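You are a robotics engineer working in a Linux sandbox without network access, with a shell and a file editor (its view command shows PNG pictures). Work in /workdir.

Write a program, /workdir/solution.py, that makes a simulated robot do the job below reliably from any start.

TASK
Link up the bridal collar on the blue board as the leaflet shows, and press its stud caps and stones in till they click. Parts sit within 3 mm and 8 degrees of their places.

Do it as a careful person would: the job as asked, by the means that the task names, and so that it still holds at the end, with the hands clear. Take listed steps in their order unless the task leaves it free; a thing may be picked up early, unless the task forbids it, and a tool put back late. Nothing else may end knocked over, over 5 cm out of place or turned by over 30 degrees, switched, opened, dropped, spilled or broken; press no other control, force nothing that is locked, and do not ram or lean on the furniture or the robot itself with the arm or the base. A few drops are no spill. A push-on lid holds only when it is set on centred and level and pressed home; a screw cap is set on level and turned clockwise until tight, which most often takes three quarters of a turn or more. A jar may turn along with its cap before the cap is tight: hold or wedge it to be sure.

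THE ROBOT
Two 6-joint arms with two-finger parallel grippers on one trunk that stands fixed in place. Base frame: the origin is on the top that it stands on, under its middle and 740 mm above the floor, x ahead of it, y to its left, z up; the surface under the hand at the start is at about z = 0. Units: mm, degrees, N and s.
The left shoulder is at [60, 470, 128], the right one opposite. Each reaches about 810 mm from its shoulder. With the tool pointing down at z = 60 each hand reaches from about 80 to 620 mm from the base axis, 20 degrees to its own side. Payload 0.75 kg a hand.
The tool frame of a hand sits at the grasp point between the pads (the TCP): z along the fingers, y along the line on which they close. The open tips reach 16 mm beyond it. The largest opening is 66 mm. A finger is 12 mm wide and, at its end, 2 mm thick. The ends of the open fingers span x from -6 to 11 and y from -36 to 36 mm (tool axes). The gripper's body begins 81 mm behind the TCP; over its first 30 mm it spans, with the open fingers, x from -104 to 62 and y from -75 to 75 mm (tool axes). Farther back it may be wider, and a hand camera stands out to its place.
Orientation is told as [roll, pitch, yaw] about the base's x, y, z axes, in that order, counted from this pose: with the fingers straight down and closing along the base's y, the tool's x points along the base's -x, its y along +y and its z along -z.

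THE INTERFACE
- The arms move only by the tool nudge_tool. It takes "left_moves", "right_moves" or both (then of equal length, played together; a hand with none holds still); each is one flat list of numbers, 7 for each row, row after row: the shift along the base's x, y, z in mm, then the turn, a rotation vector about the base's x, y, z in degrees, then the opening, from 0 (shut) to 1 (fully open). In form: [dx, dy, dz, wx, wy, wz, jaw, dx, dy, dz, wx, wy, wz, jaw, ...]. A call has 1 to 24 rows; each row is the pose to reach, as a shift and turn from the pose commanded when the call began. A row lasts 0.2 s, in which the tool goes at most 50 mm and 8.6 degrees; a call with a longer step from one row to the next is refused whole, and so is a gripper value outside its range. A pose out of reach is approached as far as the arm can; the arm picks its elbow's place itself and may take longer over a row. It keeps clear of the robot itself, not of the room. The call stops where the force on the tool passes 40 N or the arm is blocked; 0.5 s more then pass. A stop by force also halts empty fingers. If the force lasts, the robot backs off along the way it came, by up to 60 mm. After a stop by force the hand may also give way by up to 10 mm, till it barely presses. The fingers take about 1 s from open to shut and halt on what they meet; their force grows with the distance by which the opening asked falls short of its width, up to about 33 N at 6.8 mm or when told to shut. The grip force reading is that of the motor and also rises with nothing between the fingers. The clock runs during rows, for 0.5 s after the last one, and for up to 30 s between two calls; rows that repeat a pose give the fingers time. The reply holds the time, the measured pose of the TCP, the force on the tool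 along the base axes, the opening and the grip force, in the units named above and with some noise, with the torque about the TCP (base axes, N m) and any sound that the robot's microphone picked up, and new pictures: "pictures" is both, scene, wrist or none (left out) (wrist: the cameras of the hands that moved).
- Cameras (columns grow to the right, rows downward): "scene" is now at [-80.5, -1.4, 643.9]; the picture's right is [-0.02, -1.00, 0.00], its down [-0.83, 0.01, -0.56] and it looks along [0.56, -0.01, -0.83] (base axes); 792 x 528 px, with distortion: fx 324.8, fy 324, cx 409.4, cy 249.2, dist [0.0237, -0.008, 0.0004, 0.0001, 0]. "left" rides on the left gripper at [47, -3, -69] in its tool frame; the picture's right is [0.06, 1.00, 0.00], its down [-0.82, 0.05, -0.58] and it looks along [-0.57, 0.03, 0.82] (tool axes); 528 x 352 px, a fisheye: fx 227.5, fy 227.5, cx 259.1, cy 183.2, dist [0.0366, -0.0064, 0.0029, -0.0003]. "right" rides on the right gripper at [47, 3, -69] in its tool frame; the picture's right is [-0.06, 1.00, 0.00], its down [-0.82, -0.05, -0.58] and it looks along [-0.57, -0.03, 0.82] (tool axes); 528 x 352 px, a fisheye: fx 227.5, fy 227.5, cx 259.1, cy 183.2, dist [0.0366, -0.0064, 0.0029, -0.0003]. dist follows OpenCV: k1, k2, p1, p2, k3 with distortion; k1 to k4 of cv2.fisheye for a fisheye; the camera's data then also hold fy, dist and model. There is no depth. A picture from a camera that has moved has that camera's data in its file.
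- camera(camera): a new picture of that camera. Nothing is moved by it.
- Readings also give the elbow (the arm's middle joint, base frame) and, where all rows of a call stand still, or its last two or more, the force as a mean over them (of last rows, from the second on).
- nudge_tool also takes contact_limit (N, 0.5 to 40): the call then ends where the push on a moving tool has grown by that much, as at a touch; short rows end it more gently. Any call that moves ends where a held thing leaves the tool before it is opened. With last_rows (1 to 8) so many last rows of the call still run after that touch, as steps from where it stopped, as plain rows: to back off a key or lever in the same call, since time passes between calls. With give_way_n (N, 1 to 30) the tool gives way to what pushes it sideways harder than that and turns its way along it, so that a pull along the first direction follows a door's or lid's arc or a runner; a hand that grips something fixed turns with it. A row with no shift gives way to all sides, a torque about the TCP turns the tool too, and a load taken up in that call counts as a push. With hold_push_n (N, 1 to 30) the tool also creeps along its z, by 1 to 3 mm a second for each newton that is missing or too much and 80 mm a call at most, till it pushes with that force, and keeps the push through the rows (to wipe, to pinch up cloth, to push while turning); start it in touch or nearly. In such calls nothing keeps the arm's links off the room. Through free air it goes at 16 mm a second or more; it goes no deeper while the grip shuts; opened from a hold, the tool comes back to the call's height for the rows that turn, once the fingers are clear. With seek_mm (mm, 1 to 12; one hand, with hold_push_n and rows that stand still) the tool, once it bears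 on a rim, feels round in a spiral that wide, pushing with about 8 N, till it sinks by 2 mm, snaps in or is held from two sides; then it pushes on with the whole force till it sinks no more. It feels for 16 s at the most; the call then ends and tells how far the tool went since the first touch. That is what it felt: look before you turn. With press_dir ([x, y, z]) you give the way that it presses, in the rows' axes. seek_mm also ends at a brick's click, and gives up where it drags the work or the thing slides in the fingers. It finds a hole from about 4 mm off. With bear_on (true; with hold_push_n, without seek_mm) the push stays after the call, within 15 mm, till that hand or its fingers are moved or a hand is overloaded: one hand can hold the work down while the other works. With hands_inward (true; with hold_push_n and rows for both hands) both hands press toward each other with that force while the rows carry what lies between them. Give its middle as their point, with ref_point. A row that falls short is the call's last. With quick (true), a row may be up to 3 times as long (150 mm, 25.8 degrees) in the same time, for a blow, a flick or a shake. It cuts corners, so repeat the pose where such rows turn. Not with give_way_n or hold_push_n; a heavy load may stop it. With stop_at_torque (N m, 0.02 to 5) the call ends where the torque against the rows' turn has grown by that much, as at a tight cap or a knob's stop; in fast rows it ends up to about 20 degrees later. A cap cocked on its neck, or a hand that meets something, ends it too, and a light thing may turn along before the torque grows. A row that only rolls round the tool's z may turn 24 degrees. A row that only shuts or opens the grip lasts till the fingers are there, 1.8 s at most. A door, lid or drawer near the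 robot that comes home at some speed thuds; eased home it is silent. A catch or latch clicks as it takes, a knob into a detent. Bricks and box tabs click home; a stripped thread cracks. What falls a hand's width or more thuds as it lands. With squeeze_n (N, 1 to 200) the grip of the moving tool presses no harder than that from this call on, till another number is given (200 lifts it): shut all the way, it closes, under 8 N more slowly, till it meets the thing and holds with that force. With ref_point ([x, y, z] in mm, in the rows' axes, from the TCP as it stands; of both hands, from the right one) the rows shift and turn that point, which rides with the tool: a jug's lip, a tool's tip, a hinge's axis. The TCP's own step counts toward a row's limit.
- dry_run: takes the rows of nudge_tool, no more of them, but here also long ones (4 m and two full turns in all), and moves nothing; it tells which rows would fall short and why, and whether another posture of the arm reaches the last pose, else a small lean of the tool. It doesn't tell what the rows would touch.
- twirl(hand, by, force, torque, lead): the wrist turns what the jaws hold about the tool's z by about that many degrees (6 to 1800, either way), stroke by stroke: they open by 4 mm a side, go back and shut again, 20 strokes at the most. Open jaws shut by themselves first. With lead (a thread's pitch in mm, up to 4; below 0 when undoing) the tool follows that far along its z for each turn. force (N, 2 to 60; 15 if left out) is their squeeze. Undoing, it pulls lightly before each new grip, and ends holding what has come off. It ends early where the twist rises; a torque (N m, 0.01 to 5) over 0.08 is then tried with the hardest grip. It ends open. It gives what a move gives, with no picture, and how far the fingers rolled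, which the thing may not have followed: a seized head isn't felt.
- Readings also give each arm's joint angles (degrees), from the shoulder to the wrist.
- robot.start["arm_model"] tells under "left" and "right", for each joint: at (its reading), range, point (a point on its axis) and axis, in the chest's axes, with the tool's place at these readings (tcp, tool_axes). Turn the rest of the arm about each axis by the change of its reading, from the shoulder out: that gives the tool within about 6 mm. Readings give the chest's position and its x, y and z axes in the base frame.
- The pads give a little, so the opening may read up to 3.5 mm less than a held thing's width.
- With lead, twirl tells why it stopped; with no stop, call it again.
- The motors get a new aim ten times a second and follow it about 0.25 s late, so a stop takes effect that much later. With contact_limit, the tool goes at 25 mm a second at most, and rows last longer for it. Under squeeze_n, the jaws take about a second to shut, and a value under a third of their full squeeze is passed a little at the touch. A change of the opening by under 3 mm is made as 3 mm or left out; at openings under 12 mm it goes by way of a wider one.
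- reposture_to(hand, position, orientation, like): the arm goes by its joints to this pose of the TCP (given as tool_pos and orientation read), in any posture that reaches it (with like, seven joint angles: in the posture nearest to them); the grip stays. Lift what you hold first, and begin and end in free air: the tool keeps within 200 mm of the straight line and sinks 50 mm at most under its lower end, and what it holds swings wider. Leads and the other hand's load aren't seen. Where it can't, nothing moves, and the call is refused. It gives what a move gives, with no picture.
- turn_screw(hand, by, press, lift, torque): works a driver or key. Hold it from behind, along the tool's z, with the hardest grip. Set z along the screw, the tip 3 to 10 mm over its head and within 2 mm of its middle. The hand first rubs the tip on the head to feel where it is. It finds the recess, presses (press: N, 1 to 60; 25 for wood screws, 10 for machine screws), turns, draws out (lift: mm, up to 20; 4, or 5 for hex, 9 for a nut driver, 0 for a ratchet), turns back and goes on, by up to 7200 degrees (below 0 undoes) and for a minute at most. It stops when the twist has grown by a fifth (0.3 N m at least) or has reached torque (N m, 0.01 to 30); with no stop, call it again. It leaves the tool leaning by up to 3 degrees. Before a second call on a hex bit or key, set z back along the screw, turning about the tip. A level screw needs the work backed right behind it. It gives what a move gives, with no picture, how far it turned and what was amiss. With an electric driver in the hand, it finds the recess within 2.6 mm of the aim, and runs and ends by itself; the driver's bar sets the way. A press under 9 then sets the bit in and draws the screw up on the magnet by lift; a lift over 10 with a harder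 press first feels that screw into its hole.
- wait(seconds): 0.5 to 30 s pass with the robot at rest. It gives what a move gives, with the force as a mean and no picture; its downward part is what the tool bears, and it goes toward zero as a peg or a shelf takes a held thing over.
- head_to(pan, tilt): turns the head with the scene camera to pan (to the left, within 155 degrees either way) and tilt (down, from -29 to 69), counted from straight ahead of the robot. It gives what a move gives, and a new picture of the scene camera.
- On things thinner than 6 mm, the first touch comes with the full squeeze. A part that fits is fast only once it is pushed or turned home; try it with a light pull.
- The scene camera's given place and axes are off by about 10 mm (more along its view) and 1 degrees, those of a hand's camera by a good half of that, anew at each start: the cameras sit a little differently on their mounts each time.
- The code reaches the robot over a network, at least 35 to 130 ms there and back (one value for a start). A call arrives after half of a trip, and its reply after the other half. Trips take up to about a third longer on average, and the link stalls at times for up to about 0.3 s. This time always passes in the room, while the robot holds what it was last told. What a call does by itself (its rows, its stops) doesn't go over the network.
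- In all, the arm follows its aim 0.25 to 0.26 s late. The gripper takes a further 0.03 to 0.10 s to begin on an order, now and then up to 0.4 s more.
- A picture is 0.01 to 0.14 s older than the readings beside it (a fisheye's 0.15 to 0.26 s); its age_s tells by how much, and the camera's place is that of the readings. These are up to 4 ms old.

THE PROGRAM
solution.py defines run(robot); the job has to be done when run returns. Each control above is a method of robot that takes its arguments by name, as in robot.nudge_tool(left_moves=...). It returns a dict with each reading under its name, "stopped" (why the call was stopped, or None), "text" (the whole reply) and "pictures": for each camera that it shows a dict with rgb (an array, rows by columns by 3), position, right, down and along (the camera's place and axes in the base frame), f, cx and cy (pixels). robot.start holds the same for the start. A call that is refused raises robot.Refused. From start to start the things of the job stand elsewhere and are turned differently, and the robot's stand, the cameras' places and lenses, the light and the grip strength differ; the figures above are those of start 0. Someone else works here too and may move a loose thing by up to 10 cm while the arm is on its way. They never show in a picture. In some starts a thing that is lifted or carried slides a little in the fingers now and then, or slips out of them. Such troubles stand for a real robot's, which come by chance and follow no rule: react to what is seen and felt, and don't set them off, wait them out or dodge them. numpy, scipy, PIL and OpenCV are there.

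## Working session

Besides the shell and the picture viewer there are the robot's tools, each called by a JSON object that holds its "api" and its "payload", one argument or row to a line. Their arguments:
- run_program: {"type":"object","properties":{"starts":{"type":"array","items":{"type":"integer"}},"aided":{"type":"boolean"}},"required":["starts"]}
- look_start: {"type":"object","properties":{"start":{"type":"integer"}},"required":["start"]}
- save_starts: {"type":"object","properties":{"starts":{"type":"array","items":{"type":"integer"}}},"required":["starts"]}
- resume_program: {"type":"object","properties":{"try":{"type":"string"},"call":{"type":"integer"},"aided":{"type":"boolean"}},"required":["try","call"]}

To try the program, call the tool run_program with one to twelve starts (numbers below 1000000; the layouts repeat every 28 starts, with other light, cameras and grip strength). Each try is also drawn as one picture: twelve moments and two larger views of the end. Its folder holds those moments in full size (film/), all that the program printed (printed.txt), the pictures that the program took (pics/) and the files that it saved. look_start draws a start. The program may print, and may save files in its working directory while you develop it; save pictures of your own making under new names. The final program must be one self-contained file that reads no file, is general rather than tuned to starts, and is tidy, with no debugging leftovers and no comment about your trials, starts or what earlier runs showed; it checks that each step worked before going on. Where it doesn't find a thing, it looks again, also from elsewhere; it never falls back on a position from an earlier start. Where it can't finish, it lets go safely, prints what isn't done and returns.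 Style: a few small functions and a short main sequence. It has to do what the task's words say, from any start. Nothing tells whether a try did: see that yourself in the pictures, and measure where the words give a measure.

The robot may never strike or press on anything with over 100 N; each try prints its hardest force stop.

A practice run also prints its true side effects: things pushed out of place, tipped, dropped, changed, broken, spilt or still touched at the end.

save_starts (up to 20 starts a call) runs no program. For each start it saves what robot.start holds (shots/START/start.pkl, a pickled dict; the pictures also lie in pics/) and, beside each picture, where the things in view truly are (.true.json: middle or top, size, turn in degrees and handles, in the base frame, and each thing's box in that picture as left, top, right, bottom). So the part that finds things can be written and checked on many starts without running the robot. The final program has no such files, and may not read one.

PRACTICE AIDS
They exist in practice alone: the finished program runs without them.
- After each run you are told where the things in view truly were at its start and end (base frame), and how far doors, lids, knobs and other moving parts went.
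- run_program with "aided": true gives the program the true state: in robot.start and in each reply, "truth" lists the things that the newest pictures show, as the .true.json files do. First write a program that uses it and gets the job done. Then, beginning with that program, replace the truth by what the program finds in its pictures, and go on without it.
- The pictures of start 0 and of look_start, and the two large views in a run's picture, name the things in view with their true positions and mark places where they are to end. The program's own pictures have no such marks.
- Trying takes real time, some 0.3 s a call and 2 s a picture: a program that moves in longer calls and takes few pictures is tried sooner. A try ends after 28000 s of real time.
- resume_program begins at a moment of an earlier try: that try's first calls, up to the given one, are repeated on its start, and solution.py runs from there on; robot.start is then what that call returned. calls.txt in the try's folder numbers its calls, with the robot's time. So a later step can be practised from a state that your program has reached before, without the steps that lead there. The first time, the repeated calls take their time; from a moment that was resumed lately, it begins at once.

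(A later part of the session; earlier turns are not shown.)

```bash
cd /workdir && cat src/d_arm.py src/e_bench.py
```

```text
# ---------------------------------------------------------------- one arm

LINKS = ((0, 0, 0), (0, 0, 0), (59.55, 0, 300), (0, 0, 300), (0, 0, 0), (0, 0, 0))
JOINT_AXES = np.eye(3)[[2, 1, 1, 2, 1, 2]]
WRIST, TOOL_POINT = np.array([2.7, 0, 216.3]), np.array([2.7, 0, 16.6])     # in the hand's frame
JOINT_RANGE = (-170, -100, 4, -170, 0, -173), (170, 68, 172, 170, 124, 173)
STIFFNESS = np.array([6000, 6000, 6000, 1000, 1000, 1000])                 # N mm for a degree
FULL_OPENING, FULL_STRETCH, SAFE_HEIGHT, LANE = 66.0, 594.0, 70.0, (230.0, 320.0)


def camera_pose(picture):
    T = pose(picture["position"])
    T[:3, :3] = Rotation.from_matrix(np.transpose([picture[axis] for axis in ("right", "down", "along")])).as_matrix()
    return T


def way_out(T):
    """The poses that lead a hand from T up to a safe height, away from the robot's stand and into the lane."""
    up = backed(T, max(SAFE_HEIGHT - T[2, 3], 0) / T[2, 2])
    out = pose((*unit(up[:2, 3]) * max(195 - np.linalg.norm(up[:2, 3]), 0), 0)) @ up
    return [up, out, pose((np.clip(out[0, 3], *LANE) - out[0, 3], 0, 0)) @ out]


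class Arm:
    """An arm that is moved by its joint angles, with their errors and their play made up for."""

    def __init__(self, robot, side):
        self.robot, self.side = robot, side
        self.shoulder = np.array([60.0, 470.0 if side == "left" else -470.0, 128.0])
        self.rest = flat(300, self.shoulder[1], 290)
        self.base, self.offsets, self.flange = np.eye(4), np.zeros(6), np.eye(4)
        self.play = np.array([(0, 0.2), (-0.9, 1.1), (-0.3, 0.4), (0, 0.25), (0, 0.3), (0, 0.25)])  # middle, half width
        self.play_doubt = np.array([np.diag([0.3, 0.3 * half]) ** 2 for half in self.play[:, 1]])
        self.opening, self.grey, self.clicks, self.base_radius = FULL_OPENING, (100, 100, 100), 0, 103
        self.part = self.held = self.source = None          # the part in work, its pose in the hand and where it lay
        self.read(robot.start)
        self.aim = self.q
        self.mount = inv(self.hand()) @ camera_pose(robot.start["pictures"][side])

    def forward(self, q):
        T = pose(self.shoulder)
        for link, axis, angle in zip(LINKS, JOINT_AXES, q):
            T = T @ pose(link, axis * angle)
        return T @ pose(turn=(0, 180, 0)) @ pose(-WRIST)

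    def inverse(self, T, limit=1000.0):
        x, y, z = carry(T, WRIST) - self.shoulder
        upper, fore, kink = np.linalg.norm(LINKS[2]), LINKS[3][2], np.arctan2(LINKS[2][0], LINKS[2][2])
        out = min(np.hypot(x, y), np.sqrt(limit ** 2 - z ** 2))
        bend = np.arccos(np.clip((out ** 2 + z ** 2 - upper ** 2 - fore ** 2) / (2 * upper * fore), -1, 1))
        lift = np.arctan2(out, z) - np.arctan2(fore * np.sin(bend), upper + fore * np.cos(bend))
        q = np.degrees([np.arctan2(y, x), lift - kink, bend + kink])
        R = inv(pose(turn=(0, 0, q[0])) @ pose(turn=(0, q[1] + q[2], 0))) @ T @ pose(turn=(0, 180, 0))
        return np.r_[q, np.degrees([np.arctan2(R[1, 2], R[0, 2]), np.arccos(R[2, 2]), np.arctan2(R[2, 1], -R[2, 0])])]

    def hand(self, q=None):
        """Where the hand truly is."""
        return self.base @ self.forward((self.q if q is None else q) + self.offsets) @ self.flange

    def joints(self, T):
        """The joint readings that put the hand at T, or as near to it as the arm stretches."""
        return self.inverse(inv(self.base) @ T @ inv(self.flange), FULL_STRETCH) - self.offsets

    def stretch(self, T):
        return np.linalg.norm(carry(inv(self.base) @ T, WRIST) - self.shoulder)

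    def off_base(self, q):
        """How far outside the zone round its own base, which it refuses to enter, the arm holds its hand at q."""
        T = self.forward(q)
        out = (T[:3, 3] - self.shoulder)[:2]
        needed = 35 * np.exp(-3.3 * T[:2, 2] @ unit(out)) + 45 * np.sin(np.radians(min(1.5 * abs(q[5]), 90)))
        return np.linalg.norm(out) - self.base_radius - needed

    def bearing(self, point):
        x, y, _ = point - carry(self.base, self.shoulder)
        return np.degrees(np.arctan2(y, x))

    def read(self, reply):
        self.readings = [reply[f"{self.side}_{name}"] for name in ("tool_pos", "orientation", "joint angles")]
        T = pose(self.readings[0])
        T[:3, :3] = Rotation.from_euler("xyz", self.readings[1], degrees=True).as_matrix()
        self.q = self.inverse(T @ pose(-TOOL_POINT))
        self.width = reply[self.side + "_grip_width"]
        self.force = np.array(reply[self.side + "_contact_force"])
        heard = str(reply.get("heard"))
        self.clicks += heard.count("snap") + heard.count("click") - heard.count("pop")

    def anchor(self):
        """Make the pose that the arm reads its commanded pose, from which all rows count."""
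        self.aim, (position, orientation, angles) = self.q, self.readings
        self.read(self.robot.reposture_to(hand=self.side, position=position, orientation=orientation, like=angles))

    def holds(self):
        sizes = (self.part.width, self.part.height) if self.part and self.opening == 0 else [np.nan]
        return min(sizes) - 4 < self.width < max(sizes) + 1.5

    def look(self, masked=True):
        view = View(self.robot.camera(camera=self.side)["pictures"][self.side], self.hand() @ self.mount, self.grey)
        for side in (1, -1) if masked else ():
            view.hide(carry(self.hand(), (FINGER_HULL + (0, self.width / 2, 0)) * (1, side, 1)))
        return view

    def row(self, start, end):
        return gap(*(self.forward(q) @ pose(TOOL_POINT) for q in (end, start)))

    def nudge(self, path, **options):
        """One call through some joint aims; tell why it was stopped, if it was."""
        rows = [np.r_[self.row(self.aim, q), self.opening / FULL_OPENING] for q in path]
        reply = self.robot.nudge_tool(**{self.side + "_moves": np.ravel(rows).tolist()}, **options)
        self.read(reply)
        self.aim = self.q if reply["stopped"] else path[-1]
        if not reply["stopped"] and (options or "out of reach" in reply["text"] or abs(self.aim - self.q).max() > 8):
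            self.anchor()
        return reply["stopped"]

    def command(self, aims):
        """Play a list of joint aims, split into rows and calls of the allowed length."""
        aims = list(np.clip(aims, *JOINT_RANGE))
        while aims:
            path = [self.aim]
            while aims and len(path) <= 24:
                q = aims.pop(0)
                while (np.linalg.norm(self.row(path[-1], q).reshape(2, 3), axis=1) > (46, 8.2)).any():
                    aims.insert(0, q)
                    q = (path[-1] + q) / 2
                path.append(q)
            if why := self.nudge(path[1:]):
                raise Trouble(f"the {self.side} arm was stopped: {why}")

    def follow(self, path, free=True):
        """Lead the joints through a list of angles, each aim set beyond its angle by the joint's play."""
        start, last, lead, way, aims = self.q, self.q, self.aim - self.q, np.zeros(6), []
        for q in path:
            way = np.where(abs(q - last) > 0.01, np.sign(q - last), way)
            lead = np.where(way != 0, self.play[:, 0] + way * self.play[:, 1], lead)
            aims.append(q + lead)
            last = q
        self.command(aims + aims[-1:])
        if free:
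            self.learn_play(way, np.linalg.norm(self.q[:3] - start[:3]))

    def learn_play(self, way, travel):
        for j, (half, doubt) in enumerate(zip(self.play[:, 1], self.play_doubt)):
            doubt += np.diag([1.0, 0.3]) * 0.001 * (1 + min(travel, 40)) * half
            row = np.array([1, way[j]]) * abs(way[j])
            gain = doubt @ row / (row @ doubt @ row + 0.02 * half)
            self.play[j] += gain * (self.aim[j] - self.q[j] - row @ self.play[j])
            self.play[j, 1] = np.clip(self.play[j, 1], 0.05, 2.0)
            doubt -= np.outer(gain, row @ doubt)

    def route(self, poses, step):
        """Joint angles along straight lines through some poses, with the wrist turning evenly."""
        path, A = [self.q], self.hand()
        for B in poses:
            if B is not poses[-1] and np.allclose(A, B):
                continue
            qa, qb = path[-1], self.joints(B)
            ends = carry(A, WRIST), carry(B, WRIST)
            count = int(max(np.linalg.norm(ends[1] - ends[0]) / step, abs(qb - qa)[3:].max() / 7)) + 1
            for wrist, even in zip(np.linspace(*ends, count + 1)[1:], np.linspace(qa, qb, count + 1)[1:]):
                q = np.r_[self.joints(pose(wrist - carry(B, WRIST)) @ B)[:3], even[3:]]
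                q[4] += (even - q)[1:3].sum()
                path.append(q)
            A = B
        return path[1:]

    def go(self, T, within=2.0, via=(), step=35.0):
        """Move the hand to T, and mend its place till it is that near; tell if it is."""
        self.follow(self.route([*via, T], step))
        goal = self.joints(T)
        for _ in range(6):
            miss = gap(self.hand(goal), self.hand())
            if np.linalg.norm(miss[:3]) < within and abs(miss[3:]).max() < 0.5 + within / 2:
                return True
            self.follow([np.where(abs(goal - self.q) > (0.04, 0.06, 0.08, 0.15, 0.15, 0.4), goal, self.q)])
        return False

    def travel(self, T, within=3.0):
        """Move to T above the things on the table, and do the long moves and the turns in the clear lane."""
        close = apart(T, self.hand()) < 45 and abs(self.joints(T) - self.q)[3:].max() < 20
        return self.go(T, within, [] if close else way_out(self.hand()) + way_out(T)[::-1])

    def bear(self, T, force):
        """Aim the hand down at T so that it would press straight down with that force there."""
        goal = self.joints(T)
        way = np.sign(goal - self.joints(raised(T, 5)))
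        rise = np.array([self.hand(goal + 0.01 * turn)[2, 3] - self.hand(goal)[2, 3] for turn in np.eye(6)]) / 0.01
        aim = goal + self.play[:, 0] + way * (0, 1, 1, 0, 1, 0) * self.play[:, 1] - np.degrees(rise) * force / STIFFNESS
        self.command([*np.linspace(self.aim, aim, 4)[1:], aim])

    def seek(self, width):
        """Feel round for the hole under the held part, and push the part in."""
        self.nudge([self.aim] * 2, hold_push_n=9, seek_mm=width, press_dir=[0, 0, -1])

    def set_opening(self, opening):
        self.opening = min(opening, FULL_OPENING)
        self.command([self.aim] * 2)

    def calibrate(self, sightings):
        """Fit the arm's errors to pairs of joint readings and true camera poses; tell if they explain these."""
        spread = np.array([25, 25, 5, 3] + [3] * 4 + [1, 1, 1, 0.5, 0.5, 3])

        def misses(x):
            errors = x * spread
            self.base = pose(self.shoulder) @ flat(*errors[:4]) @ pose(-self.shoulder)
            self.offsets, self.flange = np.r_[0, errors[4:8], 0], pose(errors[8:11], errors[11:])
            return np.concatenate([x] + [gap(self.hand(q) @ self.mount, T) / np.repeat([0.4, 0.15], 3)
                                         for q, T in sightings])
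        rest = misses(optimize.least_squares(misses, np.zeros(14), loss="soft_l1", f_scale=3).x)[14:]
        note("calibration", self.side, len(sightings), np.percentile(abs(rest), 90), abs(rest).max())
        return np.percentile(abs(rest), 90) < 4



# ---------------------------------------------------------------- the bench

# From where a hand looks at the board: so far back, aside and up, with so much lean, roll and turn.
SIGHTING_POSES = ((60, 0, 170, 12, 0, 0), (150, 0, 130, 30, 0, 0), (40, 50, 110, 5, -18, 30), (40, -50, 110, 5, 18, -30),
                  (0, 20, 75, 0, 0, -80), (0, -20, 75, 0, 0, 80), (20, 0, 70, 0, 0, 0), (110, 0, 220, 15, 0, 0),
                  (90, 0, 70, 35, 0, 0))


def grey_of(view, y):
    """The colour of the bare table as this view's camera sees it."""
    return np.nanmedian(view.from_above((280, y, 0), (130, 110), 4)[1], (0, 1)) * view.grey


class Bench:
    """The arms and all that is known of the table. Its frame is the one in which the board was first seen."""

    def __init__(self, robot):
        self.robot = robot
        self.arms = [Arm(robot, side) for side in ("left", "right")]
        self.laid, self.seated = {}, []         # the plates on the board by name; the caps and stones in them
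        self.fallen = set()                     # the kinds of part of which one may have toppled
        self.begin_step()

    def begin_step(self):
        self.first_view = self.last_spot = None  # the head's first view in this step; where its part has left the fingers
        for arm in self.arms:
            arm.part, arm.clicks = None, 0

    def clicked(self):
        return sum(arm.clicks for arm in self.arms) > 0

    def make_way(self, worker=None):
        for arm in self.arms:
            if arm is not worker and apart(arm.hand(), arm.rest) + abs(arm.hand() - arm.rest)[2, 3] > 50:
                arm.travel(arm.rest, 30)

    def scene(self):
        self.make_way()
        view = View(self.robot.camera(camera="scene")["pictures"]["scene"], self.scene_pose, self.scene_grey)
        self.first_view = self.first_view or view
        return view

    def on_felt(self, T, margin=0.0):
        return (abs(carry(inv(self.board), T[:3, 3])[:2]) < FELT + margin).all()

    def blanked(self, view):
        """A view without the collar as it stands."""
        return view.without([*self.laid.values(), *self.seated])

    def loose(self, view, part, middle, half):
        """Where a view seems to show a part lying free, on the table or on the felt; the likeliest first."""
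        spot, found = spot_plate if isinstance(part, Plate) else spot_round, []
        for height in (0, FELT_HEIGHT):
            for score, T in spot(self.blanked(view), part, (*middle, height), half):
                printed = np.linalg.norm(np.cross(self.leaflets - T[:3, 3], unit((view.T - T)[:3, 3])), axis=1).min() < 9
                used = any(apart(T, S) < 9 if spot is spot_plate else plate.distance(carry(inv(S), [T[:3, 3]])) < 2
                           for plate, S in self.laid.values())
                lies = self.on_felt(T) if height else not self.on_felt(T, 8) and apart(T, self.board @ TAB) > 14
                if score > 0.55 and lies and not (printed or used):
                    found.append((score, T))
        note("loose", part.name, [(round(s, 2), *T[:3, 3].round().tolist()) for s, T in sorted(found, key=lambda hit: -hit[0])])
        return [T for _, T in sorted(found, key=lambda hit: -hit[0])]

    def stray(self, part):
        """The spot on or beside the collar where a stone or cap has come to lie during this step, or None."""
        if self.first_view is None:
            return None
        (points, before), (_, now) = (view.from_above(carry(self.board, (0, 0, 9)), FELT[::-1])
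                                      for view in (self.first_view, self.scene()))
        changed = np.clip(np.linalg.norm(now - before, axis=-1) / 0.3, 0, 1)
        changed = cv2.GaussianBlur(changed, (0, 0), part.radius / 1.5)
        note("stray", [(points[top].round(), changed[top].round(2)) for top in peaks(changed, 20, 3)])
        for top, (plate, T) in itertools.product(peaks(changed - 0.68, 20, 1), self.laid.values()):
            spot = carry(inv(T), [points[top]])
            if abs(spot[0, 0]) < 45 and plate.distance(spot) < part.radius + 13:
                return flat(*points[top][:2], FELT_HEIGHT)
        return None

    def obstacles(self):
        rim = carry(self.board, np.concatenate([FELT_EDGE.points * size for size in (1.01, 1.07)]) + (0, 0, 3))
        stand = [ring((0, 0, 0), 35, range(0, 330, 15)), ring((0, 0, 0), 55, [15])]
        placed = [ring(T[:3, 3], part.radius, [part.height - 4]) for part, T in self.seated]
        spikes = [carry(T, plate.spikes) for plate, T in self.laid.values()]
        return np.concatenate([self.leaflets, rim, carry(self.arms[0].base, np.concatenate(stand)), *placed, *spikes])

    def free_spots(self, part, distance):
        """The nearest poses in which a part can lie on the felt, clear of the collar and the pins round its marks."""
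        taken = [(plate, inv(mark)) for name, (plate, mark) in PLACES.items() if plate is not LINK or name in self.laid]
        spots, room = [], 8 if isinstance(part, Plate) else 20
        for x, y, yaw in np.ndindex(23, 19, 12):
            T = flat(10 * x - 110, 10 * y - 90, 0, 30 * yaw)
            rim = carry(T, np.insert(part.rim, 2, 0, 1))
            if (abs(rim[:, :2]) < FELT - room).all() and min(plate.distance(carry(S, rim)) for plate, S in taken) > room:
                spots.append(self.board @ T)
        return sorted(spots, key=distance)[:48]

    def board_in(self, view):
        """The board's pose as a close view shows it, so that the arm's last error drops out."""
        T, share = fit(view.without(self.laid.values()), MARKS, self.board, (2, 2, 0.3, 0.1, 0.1, 0.5), (5, 3, 2, 2))
        note("board in", gap(T, self.board), share)
        return on_level(T, FELT_HEIGHT) if share > 0.6 else self.board

    def refresh(self, view):
        """Measure the laid plates anew, each with all else that lies in the way blanked out."""
        for name, (plate, T) in self.laid.items():
            rest = [thing for other, thing in self.laid.items() if other != name] + self.seated
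            S, share = fit(view.without(rest), plate, T, (1.5, 1.5, 0.3, 0.3, 0.3, 1), (5, 3, 2, 2))
            note("refresh", name, gap(S, T), share)
            if share > 0.7:
                self.laid[name] = plate, on_level(S, FELT_HEIGHT)


def survey(bench):
    """Find the board and the leaflets with the head's camera."""
    bench.make_way()
    for pan, tilt in ((0, 62), (-15, 55), (15, 55)):
        picture = bench.robot.head_to(pan=pan, tilt=tilt)["pictures"]["scene"]
        bench.scene_grey = grey_of(View(picture, camera_pose(picture)), -330)
        view = View(picture, camera_pose(picture), bench.scene_grey)
        T, share = spot_board(view)
        if share > 0.6:
            bench.board = on_level(T, FELT_HEIGHT)
            bench.scene_pose = view.T = bench.board @ inv(T) @ view.T
            bench.leaflets = spot_leaflets(view, bench.board)
            return
    raise Trouble("the blue board is not in sight")


def tie_to_fingers(arm):
    """Find where the hand's camera sits from the edges of its own fingers."""
    view, edges = arm.look(masked=False), finger_edges(FULL_OPENING)
    starts = [arm.hand() @ pose(np.multiply(corner, (6, 7, 8)) - (6, 7, 8)) for corner in np.ndindex(3, 3, 3)][::2]
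    T, share = best_fit(fit(view, edges, start, (5, 5, 7, 0.7, 0.7, 0.7), (30, 20, 10, 5, 3, 2, 2)) for start in starts)
    note("fingers", gap(T, arm.hand()), share)
    if share > 0.75:
        arm.mount = inv(T) @ view.T
    return share > 0.75


def tie_to_board(bench, arm):
    """Look at the board from several postures and fit the arm's errors to what is seen."""
    bench.make_way()
    arm.grey = grey_of(arm.look(), 0.75 * arm.shoulder[1])
    middle, sightings, agree = bench.board[:3, 3], [], False
    distance = np.linalg.norm((middle - arm.shoulder)[:2])
    for back, aside, height, lean, roll, turn in SIGHTING_POSES:
        T = flat(*middle[:2], height, arm.bearing(middle)) @ pose((-max(back, distance - 540), aside, 0))
        T = T @ pose(turn=(0, -lean, 0)) @ pose(turn=(roll, 0, 0)) @ flat(0, 0, 0, turn)
        if clearance(T, FULL_OPENING, bench.obstacles()) < 20:
            continue
        arm.travel(T, 30)
        if not sightings and not tie_to_fingers(arm):
            continue
        view = arm.look()
        B, _ = fit(view, FELT_EDGE, bench.board, (20, 20, 20, 4, 4, 4), (45, 25, 12, 6, 3))
        B, share = fit(view, MARKS, B, (3, 3, 3, 1, 1, 1), (5, 3, 2, 2))
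        if share > 0.7:
            sightings.append((arm.q, bench.board @ inv(B) @ view.T))
            agree = arm.calibrate(sightings)
    if len(sightings) < 4 or not agree:
        raise Trouble(f"the {arm.side} camera could not be tied to the board")
    note("calibrated", arm.side, gap(arm.base, np.eye(4)), arm.offsets, gap(arm.flange, np.eye(4)))
```

```bash
cd /workdir && cat src/f_fetch.py src/g_job.py src/z_dev.py src/x_fault.py b.sh bf.sh
```

```text
# ---------------------------------------------------------------- choosing a grasp

UNFIT, NOTHING = 60.0, np.zeros((0, 3))


def cheapest(options):
    return min(options, key=lambda option: option[0])


def toppled(T):
    return tilt_of(T) > 45


def strain(arm, hand, opening, obstacles):
    """How awkward a hand pose is; UNFIT or more where it is out of reach or has no room."""
    q = arm.joints(hand)
    stretch, (bend, roll) = arm.stretch(raised(hand, 15)), abs(q[4:])
    room = min(clearance(hand, opening, obstacles), arm.off_base(q))
    beyond = max(stretch - FULL_STRETCH, bend - 115, 15 - bend, roll - 165, tilt_of(hand) - 42, 0)
    return (0.15 * max(stretch - 560, 0) + 0.006 * roll + 0.2 * tilt_of(hand)
            + 0.1 * max(10 - room, 0) ** 2 + 10 * (room < 0) + (UNFIT + beyond) * (beyond > 0))


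def near(points, T):
    return np.r_[points[np.linalg.norm(points - T[:3, 3], axis=1) < 280], [(0, 0, -999)]]


def best_place(arm, part, held, places, obstacles):
    """The least strain with which the held part is put at one of some places, and that place."""
    obstacles = obstacles[np.linalg.norm((obstacles - carry(places[0], part.grip))[:, :2], axis=1) > part.width / 2 + 3]
    return cheapest((strain(arm, T @ inv(held), part.width + 6, obstacles), T) for T in places)


def best_grasp(bench, arm, part, T, clutter, places, leans):
    """The strain and the pose in the hand of the best grasp on a part at T that also suits one of some places."""
    grip, obstacles = carry(T, part.grip), bench.obstacles()
    around, there = near(np.concatenate([obstacles, carry(T, part.spikes), clutter]), T), near(obstacles, bench.board)
    hands = [S @ pose((0, 0, -1.5 if toppled(T) else lean / 15), (0, side * lean, 0))
             for lean in leans for side in {1, -1 if lean else 1}
             for S in (spins(flat(*grip, yaw_of(T)), 180) if toppled(T) else spins(T @ flat(*part.grip, arm.bearing(grip) - yaw_of(T))))]
    costs = [strain(arm, hand, part.width + 11, around) for hand in hands]
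    best = np.inf, None
    for index in np.argsort(costs):
        if costs[index] < min(best[0], UNFIT) or best[1] is None:
            held = inv(hands[index]) @ T
            best = cheapest([best, (costs[index] + best_place(arm, part, held, places, there)[0], held)])
    return best


def plan(bench, arms, part, T, places, clutter=NOTHING):
    """The best way to take a part from T: its strain, the part's pose in the hand, the arm and where it can go then.

    That is one of its places, or else a spot on the felt from which the arm nearest to those can take it upright.
    """
    def reach(arm, S):
        return arm.stretch(S @ flat(*part.grip))
    ways = [(*best_grasp(bench, arm, part, T, clutter, places, (0, 10, 20)), arm, places)
            for arm in arms if reach(arm, places[0]) < FULL_STRETCH - 14 and tilt_of(T) < 4]
    if all(way[0] > 9 for way in ways):
        taker = min(bench.arms, key=lambda arm: reach(arm, places[0]))
        for arm in arms:
            good = bench.free_spots(part, lambda S: max(reach(arm, S), reach(taker, S) + 20))
            cost, held = best_grasp(bench, arm, part, T, clutter, good, (0, 10, 20, 28, 35))
            rest, _ = best_grasp(bench, taker, part, good[0], NOTHING, places, (0, 10, 20))
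            ways.append((cost + 5 + min(rest, 15), held, arm, good))
    cost, held, arm, goals = cheapest(ways)
    note("plan", part.name, arm.side, cost, "lean", tilt_of(held), "direct" if goals is places else "relay")
    return cheapest(ways)


def plan_righting(bench, part, T, clutter, detour):
    """As plan, for a toppled stone or cap: the hand takes it leaning one way and puts it down leaning the other.

    Where there is no room for that, it is first carried to the felt as it lies, which counts as detour.
    """
    ways, tilt, obstacles = [], tilt_of(T), near(bench.obstacles(), bench.board)
    for arm in bench.arms:
        spots = bench.free_spots(part, arm.stretch)
        roomy = sorted(spots, key=lambda S: min(strain(arm, hand, 30, obstacles)
                                                for hand in spins(S @ pose((0, 0, 6), (0, 35, 0)), 180)))[:16]
        for S, turn in itertools.product(spins(T, 45 if tilt > 135 else 360), (70, 0)):
            goals = [spot @ part.tipped(tilt - turn) for spot in (roomy if tilt - turn > 45 else spots)]
            cost, held = best_grasp(bench, arm, part, S, clutter, goals, [35] if turn else [0, 20, 35])
            ways.append((cost + detour * (turn == 0), held @ inv(S) @ T, arm, [goal @ inv(S) @ T for goal in goals]))
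    cost, held, arm, goals = cheapest(ways)
    note("RIGHTING", part.name, arm.side, cost, tilt, tilt_of(goals[0]))
    return cheapest(ways)


# ---------------------------------------------------------------- finding a part

def measure(view, part, T):
    """The pose of a part that lies near T, or None."""
    level = np.r_[3 - 3 * abs(T[2, :3]), 8 * abs(T[2, :2]), 0]
    spread, least = ((3, 3, 2, 2, 2, 3), 0.7) if isinstance(part, Plate) else (level, 0.55)
    S, share = best_fit(fit(seen, part, T, spread) for seen in (view, view.showing(part)))
    if isinstance(part, Plate) and share < 0.85:            # it may rest on pins, studs or another plate
        askew, better = fit(view.showing(part), part, raised(T, 4), (4, 4, 4, 8, 8, 4), (10, 6, 3, 2, 2))
        S, share = best_fit([(S, share), (askew, better - 0.1)])
    note("measure", part.name, gap(S, np.eye(4)), share, tilt_of(S))
    return S if share > least else None


def clutter_round(view, T):
    """Points on whatever a view shows standing near T."""
    points, colours = view.from_above(T[:3, 3] + (0, 0, 6), 45)
    odd = np.nan_to_num(colours - np.nanmedian(colours, (0, 1)))
    standing = ndimage.binary_opening((np.ptp(odd, axis=-1) > 0.22) | (odd.min(-1) > 0.35), np.ones((4, 4)))
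    return points[::2, ::2][standing[::2, ::2]] + (0, 0, 6)


def guesses(bench, part):
    """Spots where a part may lie: where it left the fingers, then what the head sees, then what the hands see."""
    if bench.last_spot is not None:
        yield on_level(bench.last_spot, FELT_HEIGHT * bench.on_felt(bench.last_spot))
    tried = []
    for _ in range(3):
        seen = bench.loose(bench.scene(), part, (290, 0), (400, 760))
        fresh = [T for T in seen if all(apart(T, S) > 20 for S in tried)][:1]
        tried += fresh
        yield from fresh
    for out, bearings, lean in ((260, (75, 25, -15, -65), 25), (340, (-80, -50), 0)):
        for arm, bearing in itertools.product(bench.arms[::-1], bearings):
            T = flat(*arm.shoulder[:2], 170, bearing * np.sign(arm.shoulder[1])) @ pose((out, 0, 0), (0, lean, 0))
            if clearance(T, FULL_OPENING, bench.obstacles()) > 20:
                yield from bench.loose(look_from(bench, arm, T), part, carry(T, (80, 0, 0))[:2], 240)[:1]


def look_from(bench, arm, T):
    while clearance(T, FULL_OPENING, bench.leaflets) < 0:
        T = pose((-5, 0, 0)) @ T
    bench.make_way(arm)
    arm.opening = FULL_OPENING
    arm.travel(T, 8)
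    return arm.look()


def inspect(bench, arm, view, part, T):
    """A view and the pose in it of a part that seems to lie at T; one that may have toppled is seen from above."""
    if isinstance(part, Round) and part in bench.fallen:
        lean, obstacles = pose(turn=(0, 14, 0)), near(bench.obstacles(), T)
        hands = [S @ pose((0, 0, 122) - (lean @ arm.mount)[:3, 3]) @ lean for S in spins(T)]
        cost, hand = cheapest((strain(arm, hand, FULL_OPENING, obstacles), hand) for hand in hands)
        if cost < 30:
            view = look_from(bench, arm, hand)
            T = posture(view, part, (bench.loose(view, part, T[:2, 3], part.radius + 26) + [T])[0])
    return view, measure(bench.blanked(view), part, T)


def find(bench, part, places):
    """Look at the likely spots from close by; the arm that saw the part, the part's pose and the clutter round it."""
    for spot in guesses(bench, part):
        _, held, arm, _ = plan(bench, bench.arms, part, spot, places)
        view = look_from(bench, arm, backed(spot @ inv(held), 60))
        for guess in bench.loose(view, part, spot[:2, 3], 100)[:2]:
            close, T = inspect(bench, arm, view, part, guess)
            if T is not None:
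                return arm, T, clutter_round(close.without([(part, T), *bench.laid.values()], 5), guess)
    raise Trouble(f"the {part.name} was not found")


# ---------------------------------------------------------------- handling a part

def check_hold(arm, view, slack=1.2):
    """Measure the held part in the fingers; tell if the view shows it well. A stone or cap must not have slid."""
    part = arm.part
    if not arm.holds():
        raise Trouble(f"the {part.name} is not in the fingers")
    spread = (2, 1, 2, 2, 5, 4) if isinstance(part, Plate) else (1, 0.3, 0.2, 0, 0, 0)
    T, share = best_fit(fit(view, part, arm.hand() @ arm.held, spread, (wide, wide // 2, 3, 2, 2)) for wide in (6, 14))
    held = inv(arm.hand()) @ T
    note("in hand", part.name, gap(held, arm.held), share, arm.width)
    if share < 0.65:
        return False
    if isinstance(part, Round) and apart(held, arm.held) > slack:
        raise Trouble(f"the {part.name} has slid in the fingers")
    arm.held = held
    return True


def grasp(bench, arm, part, T, held, by_sight=True):
    """Grip the part at T, so that it has the pose held in the hand."""
    arm.opening = part.width + 11
    arm.travel(backed(T @ inv(held), 20), 2)
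    if by_sight and (T := measure(bench.blanked(arm.look()), part, T)) is None:
        raise Trouble(f"the {part.name} is no longer there")
    if not arm.go(T @ inv(held), 1.7, step=10) and np.linalg.norm(gap(arm.hand() @ held, T)[:3]) > 5:
        arm.base_radius += 5
        raise Trouble(f"the hand does not get to the {part.name}")
    arm.set_opening(0)
    arm.part, arm.source, arm.held = part, T, inv(arm.hand()) @ T
    note("at grasp", gap(arm.held, held))
    arm.held[1, 3] -= carry(arm.held, part.grip)[1]
    check_hold(arm, arm.look(), slack=4)


def lift(arm, height):
    arm.go(raised(arm.hand(), height), 10, step=10)


def let_go(arm):
    arm.set_opening(arm.width + 8)
    lift(arm, 30)


def lower(arm, T):
    arm.follow(arm.route([T @ inv(arm.held)], 2.5), free=False)


def land(arm, place, rim):
    """Lower the held part to its place; where it meets the rim at that height above it, feel round for the way in."""
    def height():
        note("land", np.zeros(2), gap(arm.hand() @ arm.held, place), arm.force)
        return gap(arm.hand() @ arm.held, place)[2]
    above = raised(place, rim + 5) @ inv(arm.held)
    for width in (3, 4):
        arm.go(above, 2.0, [raised(above, max(gap(arm.hand(), above)[2], 0))], step=10)
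        for depth in (4, 6):
            lower(arm, raised(place, max(rim - depth, 0) - 0.5))
            if height() < rim / 2 or arm.clicks:
                return
        arm.seek(width)
        if height() < rim - 2 or arm.clicks:
            return
    raise Trouble(f"the {arm.part.name} does not go down into its place")


def set_down(bench, arm, T):
    """Carry the held part to a free spot and leave it there."""
    arm.travel(raised(T, 24) @ inv(arm.held), 3)
    if isinstance(arm.part, Plate):
        check_hold(arm, bench.blanked(arm.look()))
    arm.go(raised(T, 8) @ inv(arm.held), 3, step=10)
    lower(arm, raised(T, -1))
    let_go(arm)
    arm.part, bench.last_spot = None, T


def fetch(bench, part, places):
    """Find a part and bring it into a hand that reaches one of its places; that arm and that place."""
    righted = False
    for count in range(7):
        arm, T, clutter = find(bench, part, places)
        if righted and tilt_of(T) > 135:                    # what was stood on its base cannot rest on its dome
            T = T @ inv(part.tipped(180))
        cost, held, arm, goals = (plan_righting(bench, part, T, clutter, 20 + 5 * count) if toppled(T)
                                  else plan(bench, [arm], part, T, places, clutter))
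        bench.last_spot, righted = T, not toppled(goals[0])
        if cost < UNFIT:
            bench.make_way(arm)
            grasp(bench, arm, part, T, held)
            lift(arm, 25)
            place = best_place(arm, part, arm.held, goals, bench.obstacles())[1]
            if goals is places:
                return arm, place
            set_down(bench, arm, place)
    raise Trouble(f"no hand can bring the {part.name} to its place")

# ---------------------------------------------------------------- the job

def place_of(bench, name, board):
    """Where a plate is to go: on its mark, or for a link over the studs as they stand."""
    plate, mark = PLACES[name]
    if plate is not LINK:
        return board @ mark
    studs = np.array([(T @ seat)[:3, 3] for other, T in bench.laid.values() for _, seat in other.studs])
    eyes = carry(board @ mark, [(-LUG, 0, 0), (LUG, 0, 0)])
    a, b = (studs[np.linalg.norm(studs - eye, axis=1).argmin()] for eye in eyes)
    note("studs apart", np.linalg.norm(a - b))
    return flat(*(a + b)[:2] / 2, FELT_HEIGHT, np.degrees(np.arctan2(*(b - a)[1::-1])))


def check_laid(bench, arm, name):
    plate, mark = PLACES[name]
    arm.set_opening(FULL_OPENING)
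    view = arm.look()
    T = measure(bench.blanked(view), plate, bench.board @ mark)
    if T is None:
        raise Trouble(f"the {name} is not seen in its place")
    miss = gap(T, bench.board_in(view.without([(plate, T)])) @ mark)
    note("laid", name, miss)
    if np.linalg.norm(miss[:2]) > 2.4 or miss[2] > 2.5 or tilt_of(T) > 3 or abs(miss[5]) > 5:
        raise Trouble(f"the {name} does not lie flat on its mark")
    bench.laid[name] = plate, on_level(T, FELT_HEIGHT)


def lay(bench, name):
    """Lay a plate between its pins, or a link over its two studs."""
    plate = PLACES[name][0]
    arm, place = fetch(bench, plate, [place_of(bench, name, bench.board)])
    arm.travel(raised(place, 28) @ inv(arm.held), 2)
    view = arm.look()
    if not check_hold(arm, bench.blanked(view)):
        raise Trouble(f"the {name} is not seen well in the fingers")
    view = view.without([(plate, arm.hand() @ arm.held)])
    bench.refresh(view)
    land(arm, place_of(bench, name, bench.board_in(view)), 7.5 if plate is LINK else 4.7)
    let_go(arm)
    check_laid(bench, arm, name)


def set_on(bench, name, part, seat):
    """Fetch a stone or cap and leave it on its seat in a laid plate; the arm that has done it."""
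    arm, place = fetch(bench, part, spins(bench.laid[name][1] @ seat))
    aside = 30 * unit((carry(bench.board, (0, 70, 0)) - place[:3, 3])[:2])
    hovers = [pose((*shift, 22)) @ place @ inv(arm.held) for shift in (aside, (0, 0))]
    for hover in hovers if clearance(hovers[0], 0, bench.leaflets) > 5 else hovers[1:]:
        arm.travel(hover, 2)
        view = arm.look()
        seen = check_hold(arm, view)
        bench.refresh(view.without([(part, arm.hand() @ arm.held)]))
        if seen:
            break
    place = flat(*(bench.laid[name][1] @ seat)[:3, 3], yaw_of(place))
    land(arm, place, STUD_TOP - CAP_SEAT if part is CAP else BEZEL_TOP - BEZEL_FLOOR)
    let_go(arm)
    arm.part = bench.last_spot = None
    return arm


def press_home(bench, arm, part, place):
    """Press on a stone or cap with the shut fingers, harder and harder; tell if it has clicked in."""
    obstacles = bench.obstacles()
    top = min(spins(raised(place, part.height)),
              key=lambda T: strain(arm, T, 0, obstacles) + 0.05 * abs(gap(T, arm.hand())[5]))
    arm.opening = 0
    arm.travel(raised(top, 6), 1.8)
    for force in (4, 11, 16, 21, 26):
        arm.bear(top, force)
        height = gap(arm.hand(), top)[2]
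        note("bear", force, gap(arm.hand(), top), arm.force, bench.clicked())
        if not -3 < height < 4 or (force > 10 and (bench.clicked() or height > 2.8)):
            break
    arm.go(raised(top, 30), 10, step=10)
    return bench.clicked() and abs(height) < 3


def take_off(bench, part, spot):
    """Move a stone or cap that has strayed onto the collar to a free spot, unless the grip makes it click in."""
    arm = min(bench.arms, key=lambda arm: arm.stretch(spot))
    walls = [ring(carry(T @ seat, (0, 0, -BEZEL_FLOOR)), stone.radius + 1.6, [BEZEL_TOP], 32)
             for plate, T in bench.laid.values() for stone, seat in plate.bezels]
    obstacles, opening = near(np.concatenate([bench.obstacles(), *walls]), spot), part.width + 11
    hand = min((S for height in (5, 9, 12.5) for S in spins(raised(spot, height))),
               key=lambda S: strain(arm, S, opening, obstacles) + 20 * (clearance(S, opening, obstacles) < 1.2) + 2 * S[2, 3])
    note("TAKE OFF", part.name, hand[:3, 3], clearance(hand, opening, obstacles))
    grasp(bench, arm, part, hand @ pose(-part.grip), pose(-part.grip), by_sight=False)
    for height in (0, 2, 3, 3):
        lift(arm, height)
        if bench.clicked():
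            raise Trouble(f"the {part.name} is still to be pressed")
    lift(arm, 20)
    set_down(bench, arm, best_place(arm, part, arm.held, bench.free_spots(part, arm.stretch), bench.obstacles())[1])


def press_in(bench, name, part, seat):
    """Bring a stone or cap to its seat, unless it has fallen right onto that, and press it home."""
    place, spot = bench.laid[name][1] @ seat, bench.stray(part)
    if bench.clicked() or (spot is not None and apart(spot, place) < 4):
        arm = min(bench.arms, key=lambda arm: arm.stretch(place))
    else:
        if spot is not None:
            take_off(bench, part, spot)
        arm = set_on(bench, name, part, seat)
        place = bench.laid[name][1] @ seat
    if not press_home(bench, arm, part, place):
        bench.fallen.add(part)
        if not bench.clicked() and (spot := bench.stray(part)) is not None:
            take_off(bench, part, spot)
        raise Trouble(f"the {part.name} has not clicked in")
    bench.seated.append((part, place))


def tidy_up(bench):
    """Put back what a hand still holds, note where the part in work is, and take the hands clear."""
    for arm in bench.arms:
        bench.fallen.add(arm.part)
        if arm.holds() and not bench.clicked():
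            lift(arm, 15)
            set_down(bench, arm, arm.source)
        elif arm.part:
            arm.part, bench.last_spot = None, arm.hand() @ arm.held
        if arm.hand()[2, 3] < SAFE_HEIGHT:
            let_go(arm)
    bench.make_way()
    for arm in bench.arms:
        arm.anchor()


def persist(bench, step, *arguments, tries=8):
    """Do a step, after any trouble anew; tell if it is done."""
    for attempt in range(tries):
        try:
            if attempt:
                tidy_up(bench)
            step(bench, *arguments)
            return True
        except (Trouble, bench.robot.Refused) as why:
            note("TROUBLE", why)
    return False


def list_steps(bench):
    steps = [("find the board", survey)]
    steps += [(f"tie the {arm.side} hand to the board", tie_to_board, arm) for arm in bench.arms]
    steps += [(f"lay the {name}", lay, name) for name in PLACES]
    for seats in ("studs", "bezels"):
        steps += [(f"press in a {part.name} on the {name}", press_in, name, part, seat)
                  for name, (plate, _) in PLACES.items() for part, seat in getattr(plate, seats)]
    return steps


def run(robot):
    bench = Bench(robot)
    persist(bench, tidy_up)
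    steps = list_steps(bench)
    while steps and persist(bench, *steps[0][1:]):
        del steps[0]
        bench.begin_step()
    persist(bench, tidy_up)
    print("Not done: " + "; ".join(step[0] for step in steps) if steps else "The collar is done.")


# ---- development logging
import pickle as _pickle, time as _time, traceback as _tb, sys as _sys
LOG, FITS = [], []


NOTES = open('notes.txt', 'w')


def note(*a):
    if isinstance(a[0], str) and a[0].isupper():
        print('[%d]' % (len(LOG) - 1), *a)
    print('[%d]' % (len(LOG) - 1), *[round(float(x), 2) if isinstance(x, (float, np.floating)) else x for x in a], file=NOTES, flush=True)


class _Rec:
    def __init__(self, robot):
        self._r = robot
        self.start = robot.start
        self.Refused = robot.Refused
        self._keep('start', {}, robot.start)

    def _keep(self, name, kw, r):
        d = dict(r)
        d['pictures'] = {c: {k: v for k, v in p.items() if k != 'rgb'} for c, p in (r.get('pictures') or {}).items()}
        for p in (r.get('pictures') or {}).values():
            p['call'] = len(LOG)
        LOG.append((name, kw, d))
        extra = [l for l in r['text'].split('\n') if l and not l.startswith(('t:', 'left_', 'right_', 'left joints', 'right joints', 'chest', 'head', 'pictures', 'stops so far'))]
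        if extra and name not in ('camera', 'start'):
            note(' ' if extra == ['heard: snap'] else 'REPLY', 't=%s' % r.get('t'), extra)

    def __getattr__(self, name):
        def call(**kw):
            r = getattr(self._r, name)(**kw)
            self._keep(name, kw, r)
            return r
        return call


_fit, _run = fit, run


def fit(view, shape, start, spread, *a, **k):
    T, share = _fit(view, shape, start, spread, *a, **k)
    views, by = [view], _sys._getframe(1)
    by = by.f_code.co_qualname.split('.<')[0].split('.')[-1]
    FITS.append(dict(calls=[v.lens.get('call') for v in views], poses=[v.T for v in views], shape=getattr(shape, 'name', shape.shade), start=start, T=T,
                     share=share, spread=spread, by=by, grey=[np.array(v.grey) for v in views],
                     hidden=[cv2.imencode('.png', v.hidden)[1] for v in views]))
    return T, share


def run(robot):
    np.set_printoptions(precision=2, suppress=True, linewidth=200)
    try:
        _run(_Rec(robot))
    finally:
        _pickle.dump(LOG, open('log.pkl', 'wb'))
        _pickle.dump(FITS, open('fits.pkl', 'wb'))
        print('cpu', round(_time.process_time(), 1))

# ---- fault injection (development only)
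_land, _done, _rng, _B = land, [], [], []
P_ROUND = dict(none=1, hover=0, rim=0, over=0)
P_PLATE = dict(none=.1, hover=.3, rim=.2, over=.4)
_ls = list_steps
list_steps = lambda bench: _ls(bench)[:8]
_Bench = Bench


def Bench(robot):
    _B.append(_Bench(robot))
    return _B[-1]


def land(arm, place, rim):
    bench = _B[0]
    if not _rng:
        _rng.append(np.random.default_rng(int(abs(place[1, 3]) * 100)))
    rng = _rng[0]
    first = not any(np.linalg.norm(place[:2, 3] - k) < 6 and p is arm.part for p, k in _done)
    _done.append((arm.part, place[:2, 3]))
    P = P_PLATE if isinstance(arm.part, Plate) else P_ROUND
    kind = rng.choice(list(P), p=list(P.values())) if first else 'none'
    if kind == 'none':
        return _land(arm, place, rim)
    note("INJECT", arm.part.name, kind)
    a = rng.uniform(0, 6.28)
    if kind == 'hover':
        arm.go(raised(place, rng.uniform(15, 28)) @ inv(arm.held), 3)
    elif kind == 'rim':
        S = place @ flat(*rng.uniform(2.5, 5) * np.array([np.cos(a), np.sin(a)]))
        arm.go(raised(S, rim + 5) @ inv(arm.held), 2)
        lower(arm, raised(S, rim - 1))
        return
    else:
        while True:
            mark = bench.board @ list(PLACES.values())[rng.integers(5)][1]
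            p = carry(mark, (rng.uniform(-25, 25), rng.uniform(-40, 15), 0))
            G = flat(*p[:2], place[2, 3] + rng.uniform(25, 50), yaw_of(place)) @ inv(arm.held)
            if arm.stretch(G) < FULL_STRETCH:
                break
        arm.travel(G @ pose(turn=(0, rng.uniform(-8, 8), 0)), 10)
    arm.set_opening(50)
    raise Trouble("injected")
cat src/a_head.py src/b_parts.py src/c_sight.py src/d_arm.py src/e_bench.py src/f_fetch.py ${1:-src/g_job.py} src/z_dev.py > solution.py && python -m py_compile solution.py
cat src/g_job.py src/x_fault.py > v/main.py && sh b.sh v/main.py
```

```bash
cd /workdir && sh bf.sh && tail -5 solution.py && cat summ.py
```

```text
        _run(_Rec(robot))
    finally:
        _pickle.dump(LOG, open('log.pkl', 'wb'))
        _pickle.dump(FITS, open('fits.pkl', 'wb'))
        print('cpu', round(_time.process_time(), 1))
# summary of tries: python summ.py 022
import sys,glob,re,numpy as np
for d in sorted(glob.glob(f'runs/{sys.argv[1]}_*'),key=lambda d:int(d.split('start')[1])):
    L=open(d+'/notes.txt').read().split('\n')
    def vec(l,k=0): return np.array(re.findall(r'\[([-\d. e+]+)\]',l[l.index(']')+1:])[k].split(),float)
    gz=[vec(l)[2] for l in L if ' at grasp' in l]
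    lands=[];n=0
    for l in L:
        if ' land ' in l: n+=1
        elif n: lands.append(n); n=0
    laid=[vec(l) for l in L if ' laid ' in l]
    hs=[float(l.split(']')[-1].split()[0]) for l in L if ' in hand' in l]
    sl=[l[:110] for l in L if ' in hand' in l and float(l.split(']')[-1].split()[0])>.65 and (np.abs(vec(l)[:3]).max()>1.5 or np.abs(vec(l)[3:]).max()>3)]
    print(d[5:],'grasp z %.1f..%.1f'%(min(gz),max(gz)),'lands',lands,'laid max %.1f mm %.1f deg'%(max(np.hypot(*v[:2]) for v in laid),max(abs(v[5]) for v in laid)),'low holds',sum(h<.65 for h in hs))
    for l in sl: print('     ',l)
```

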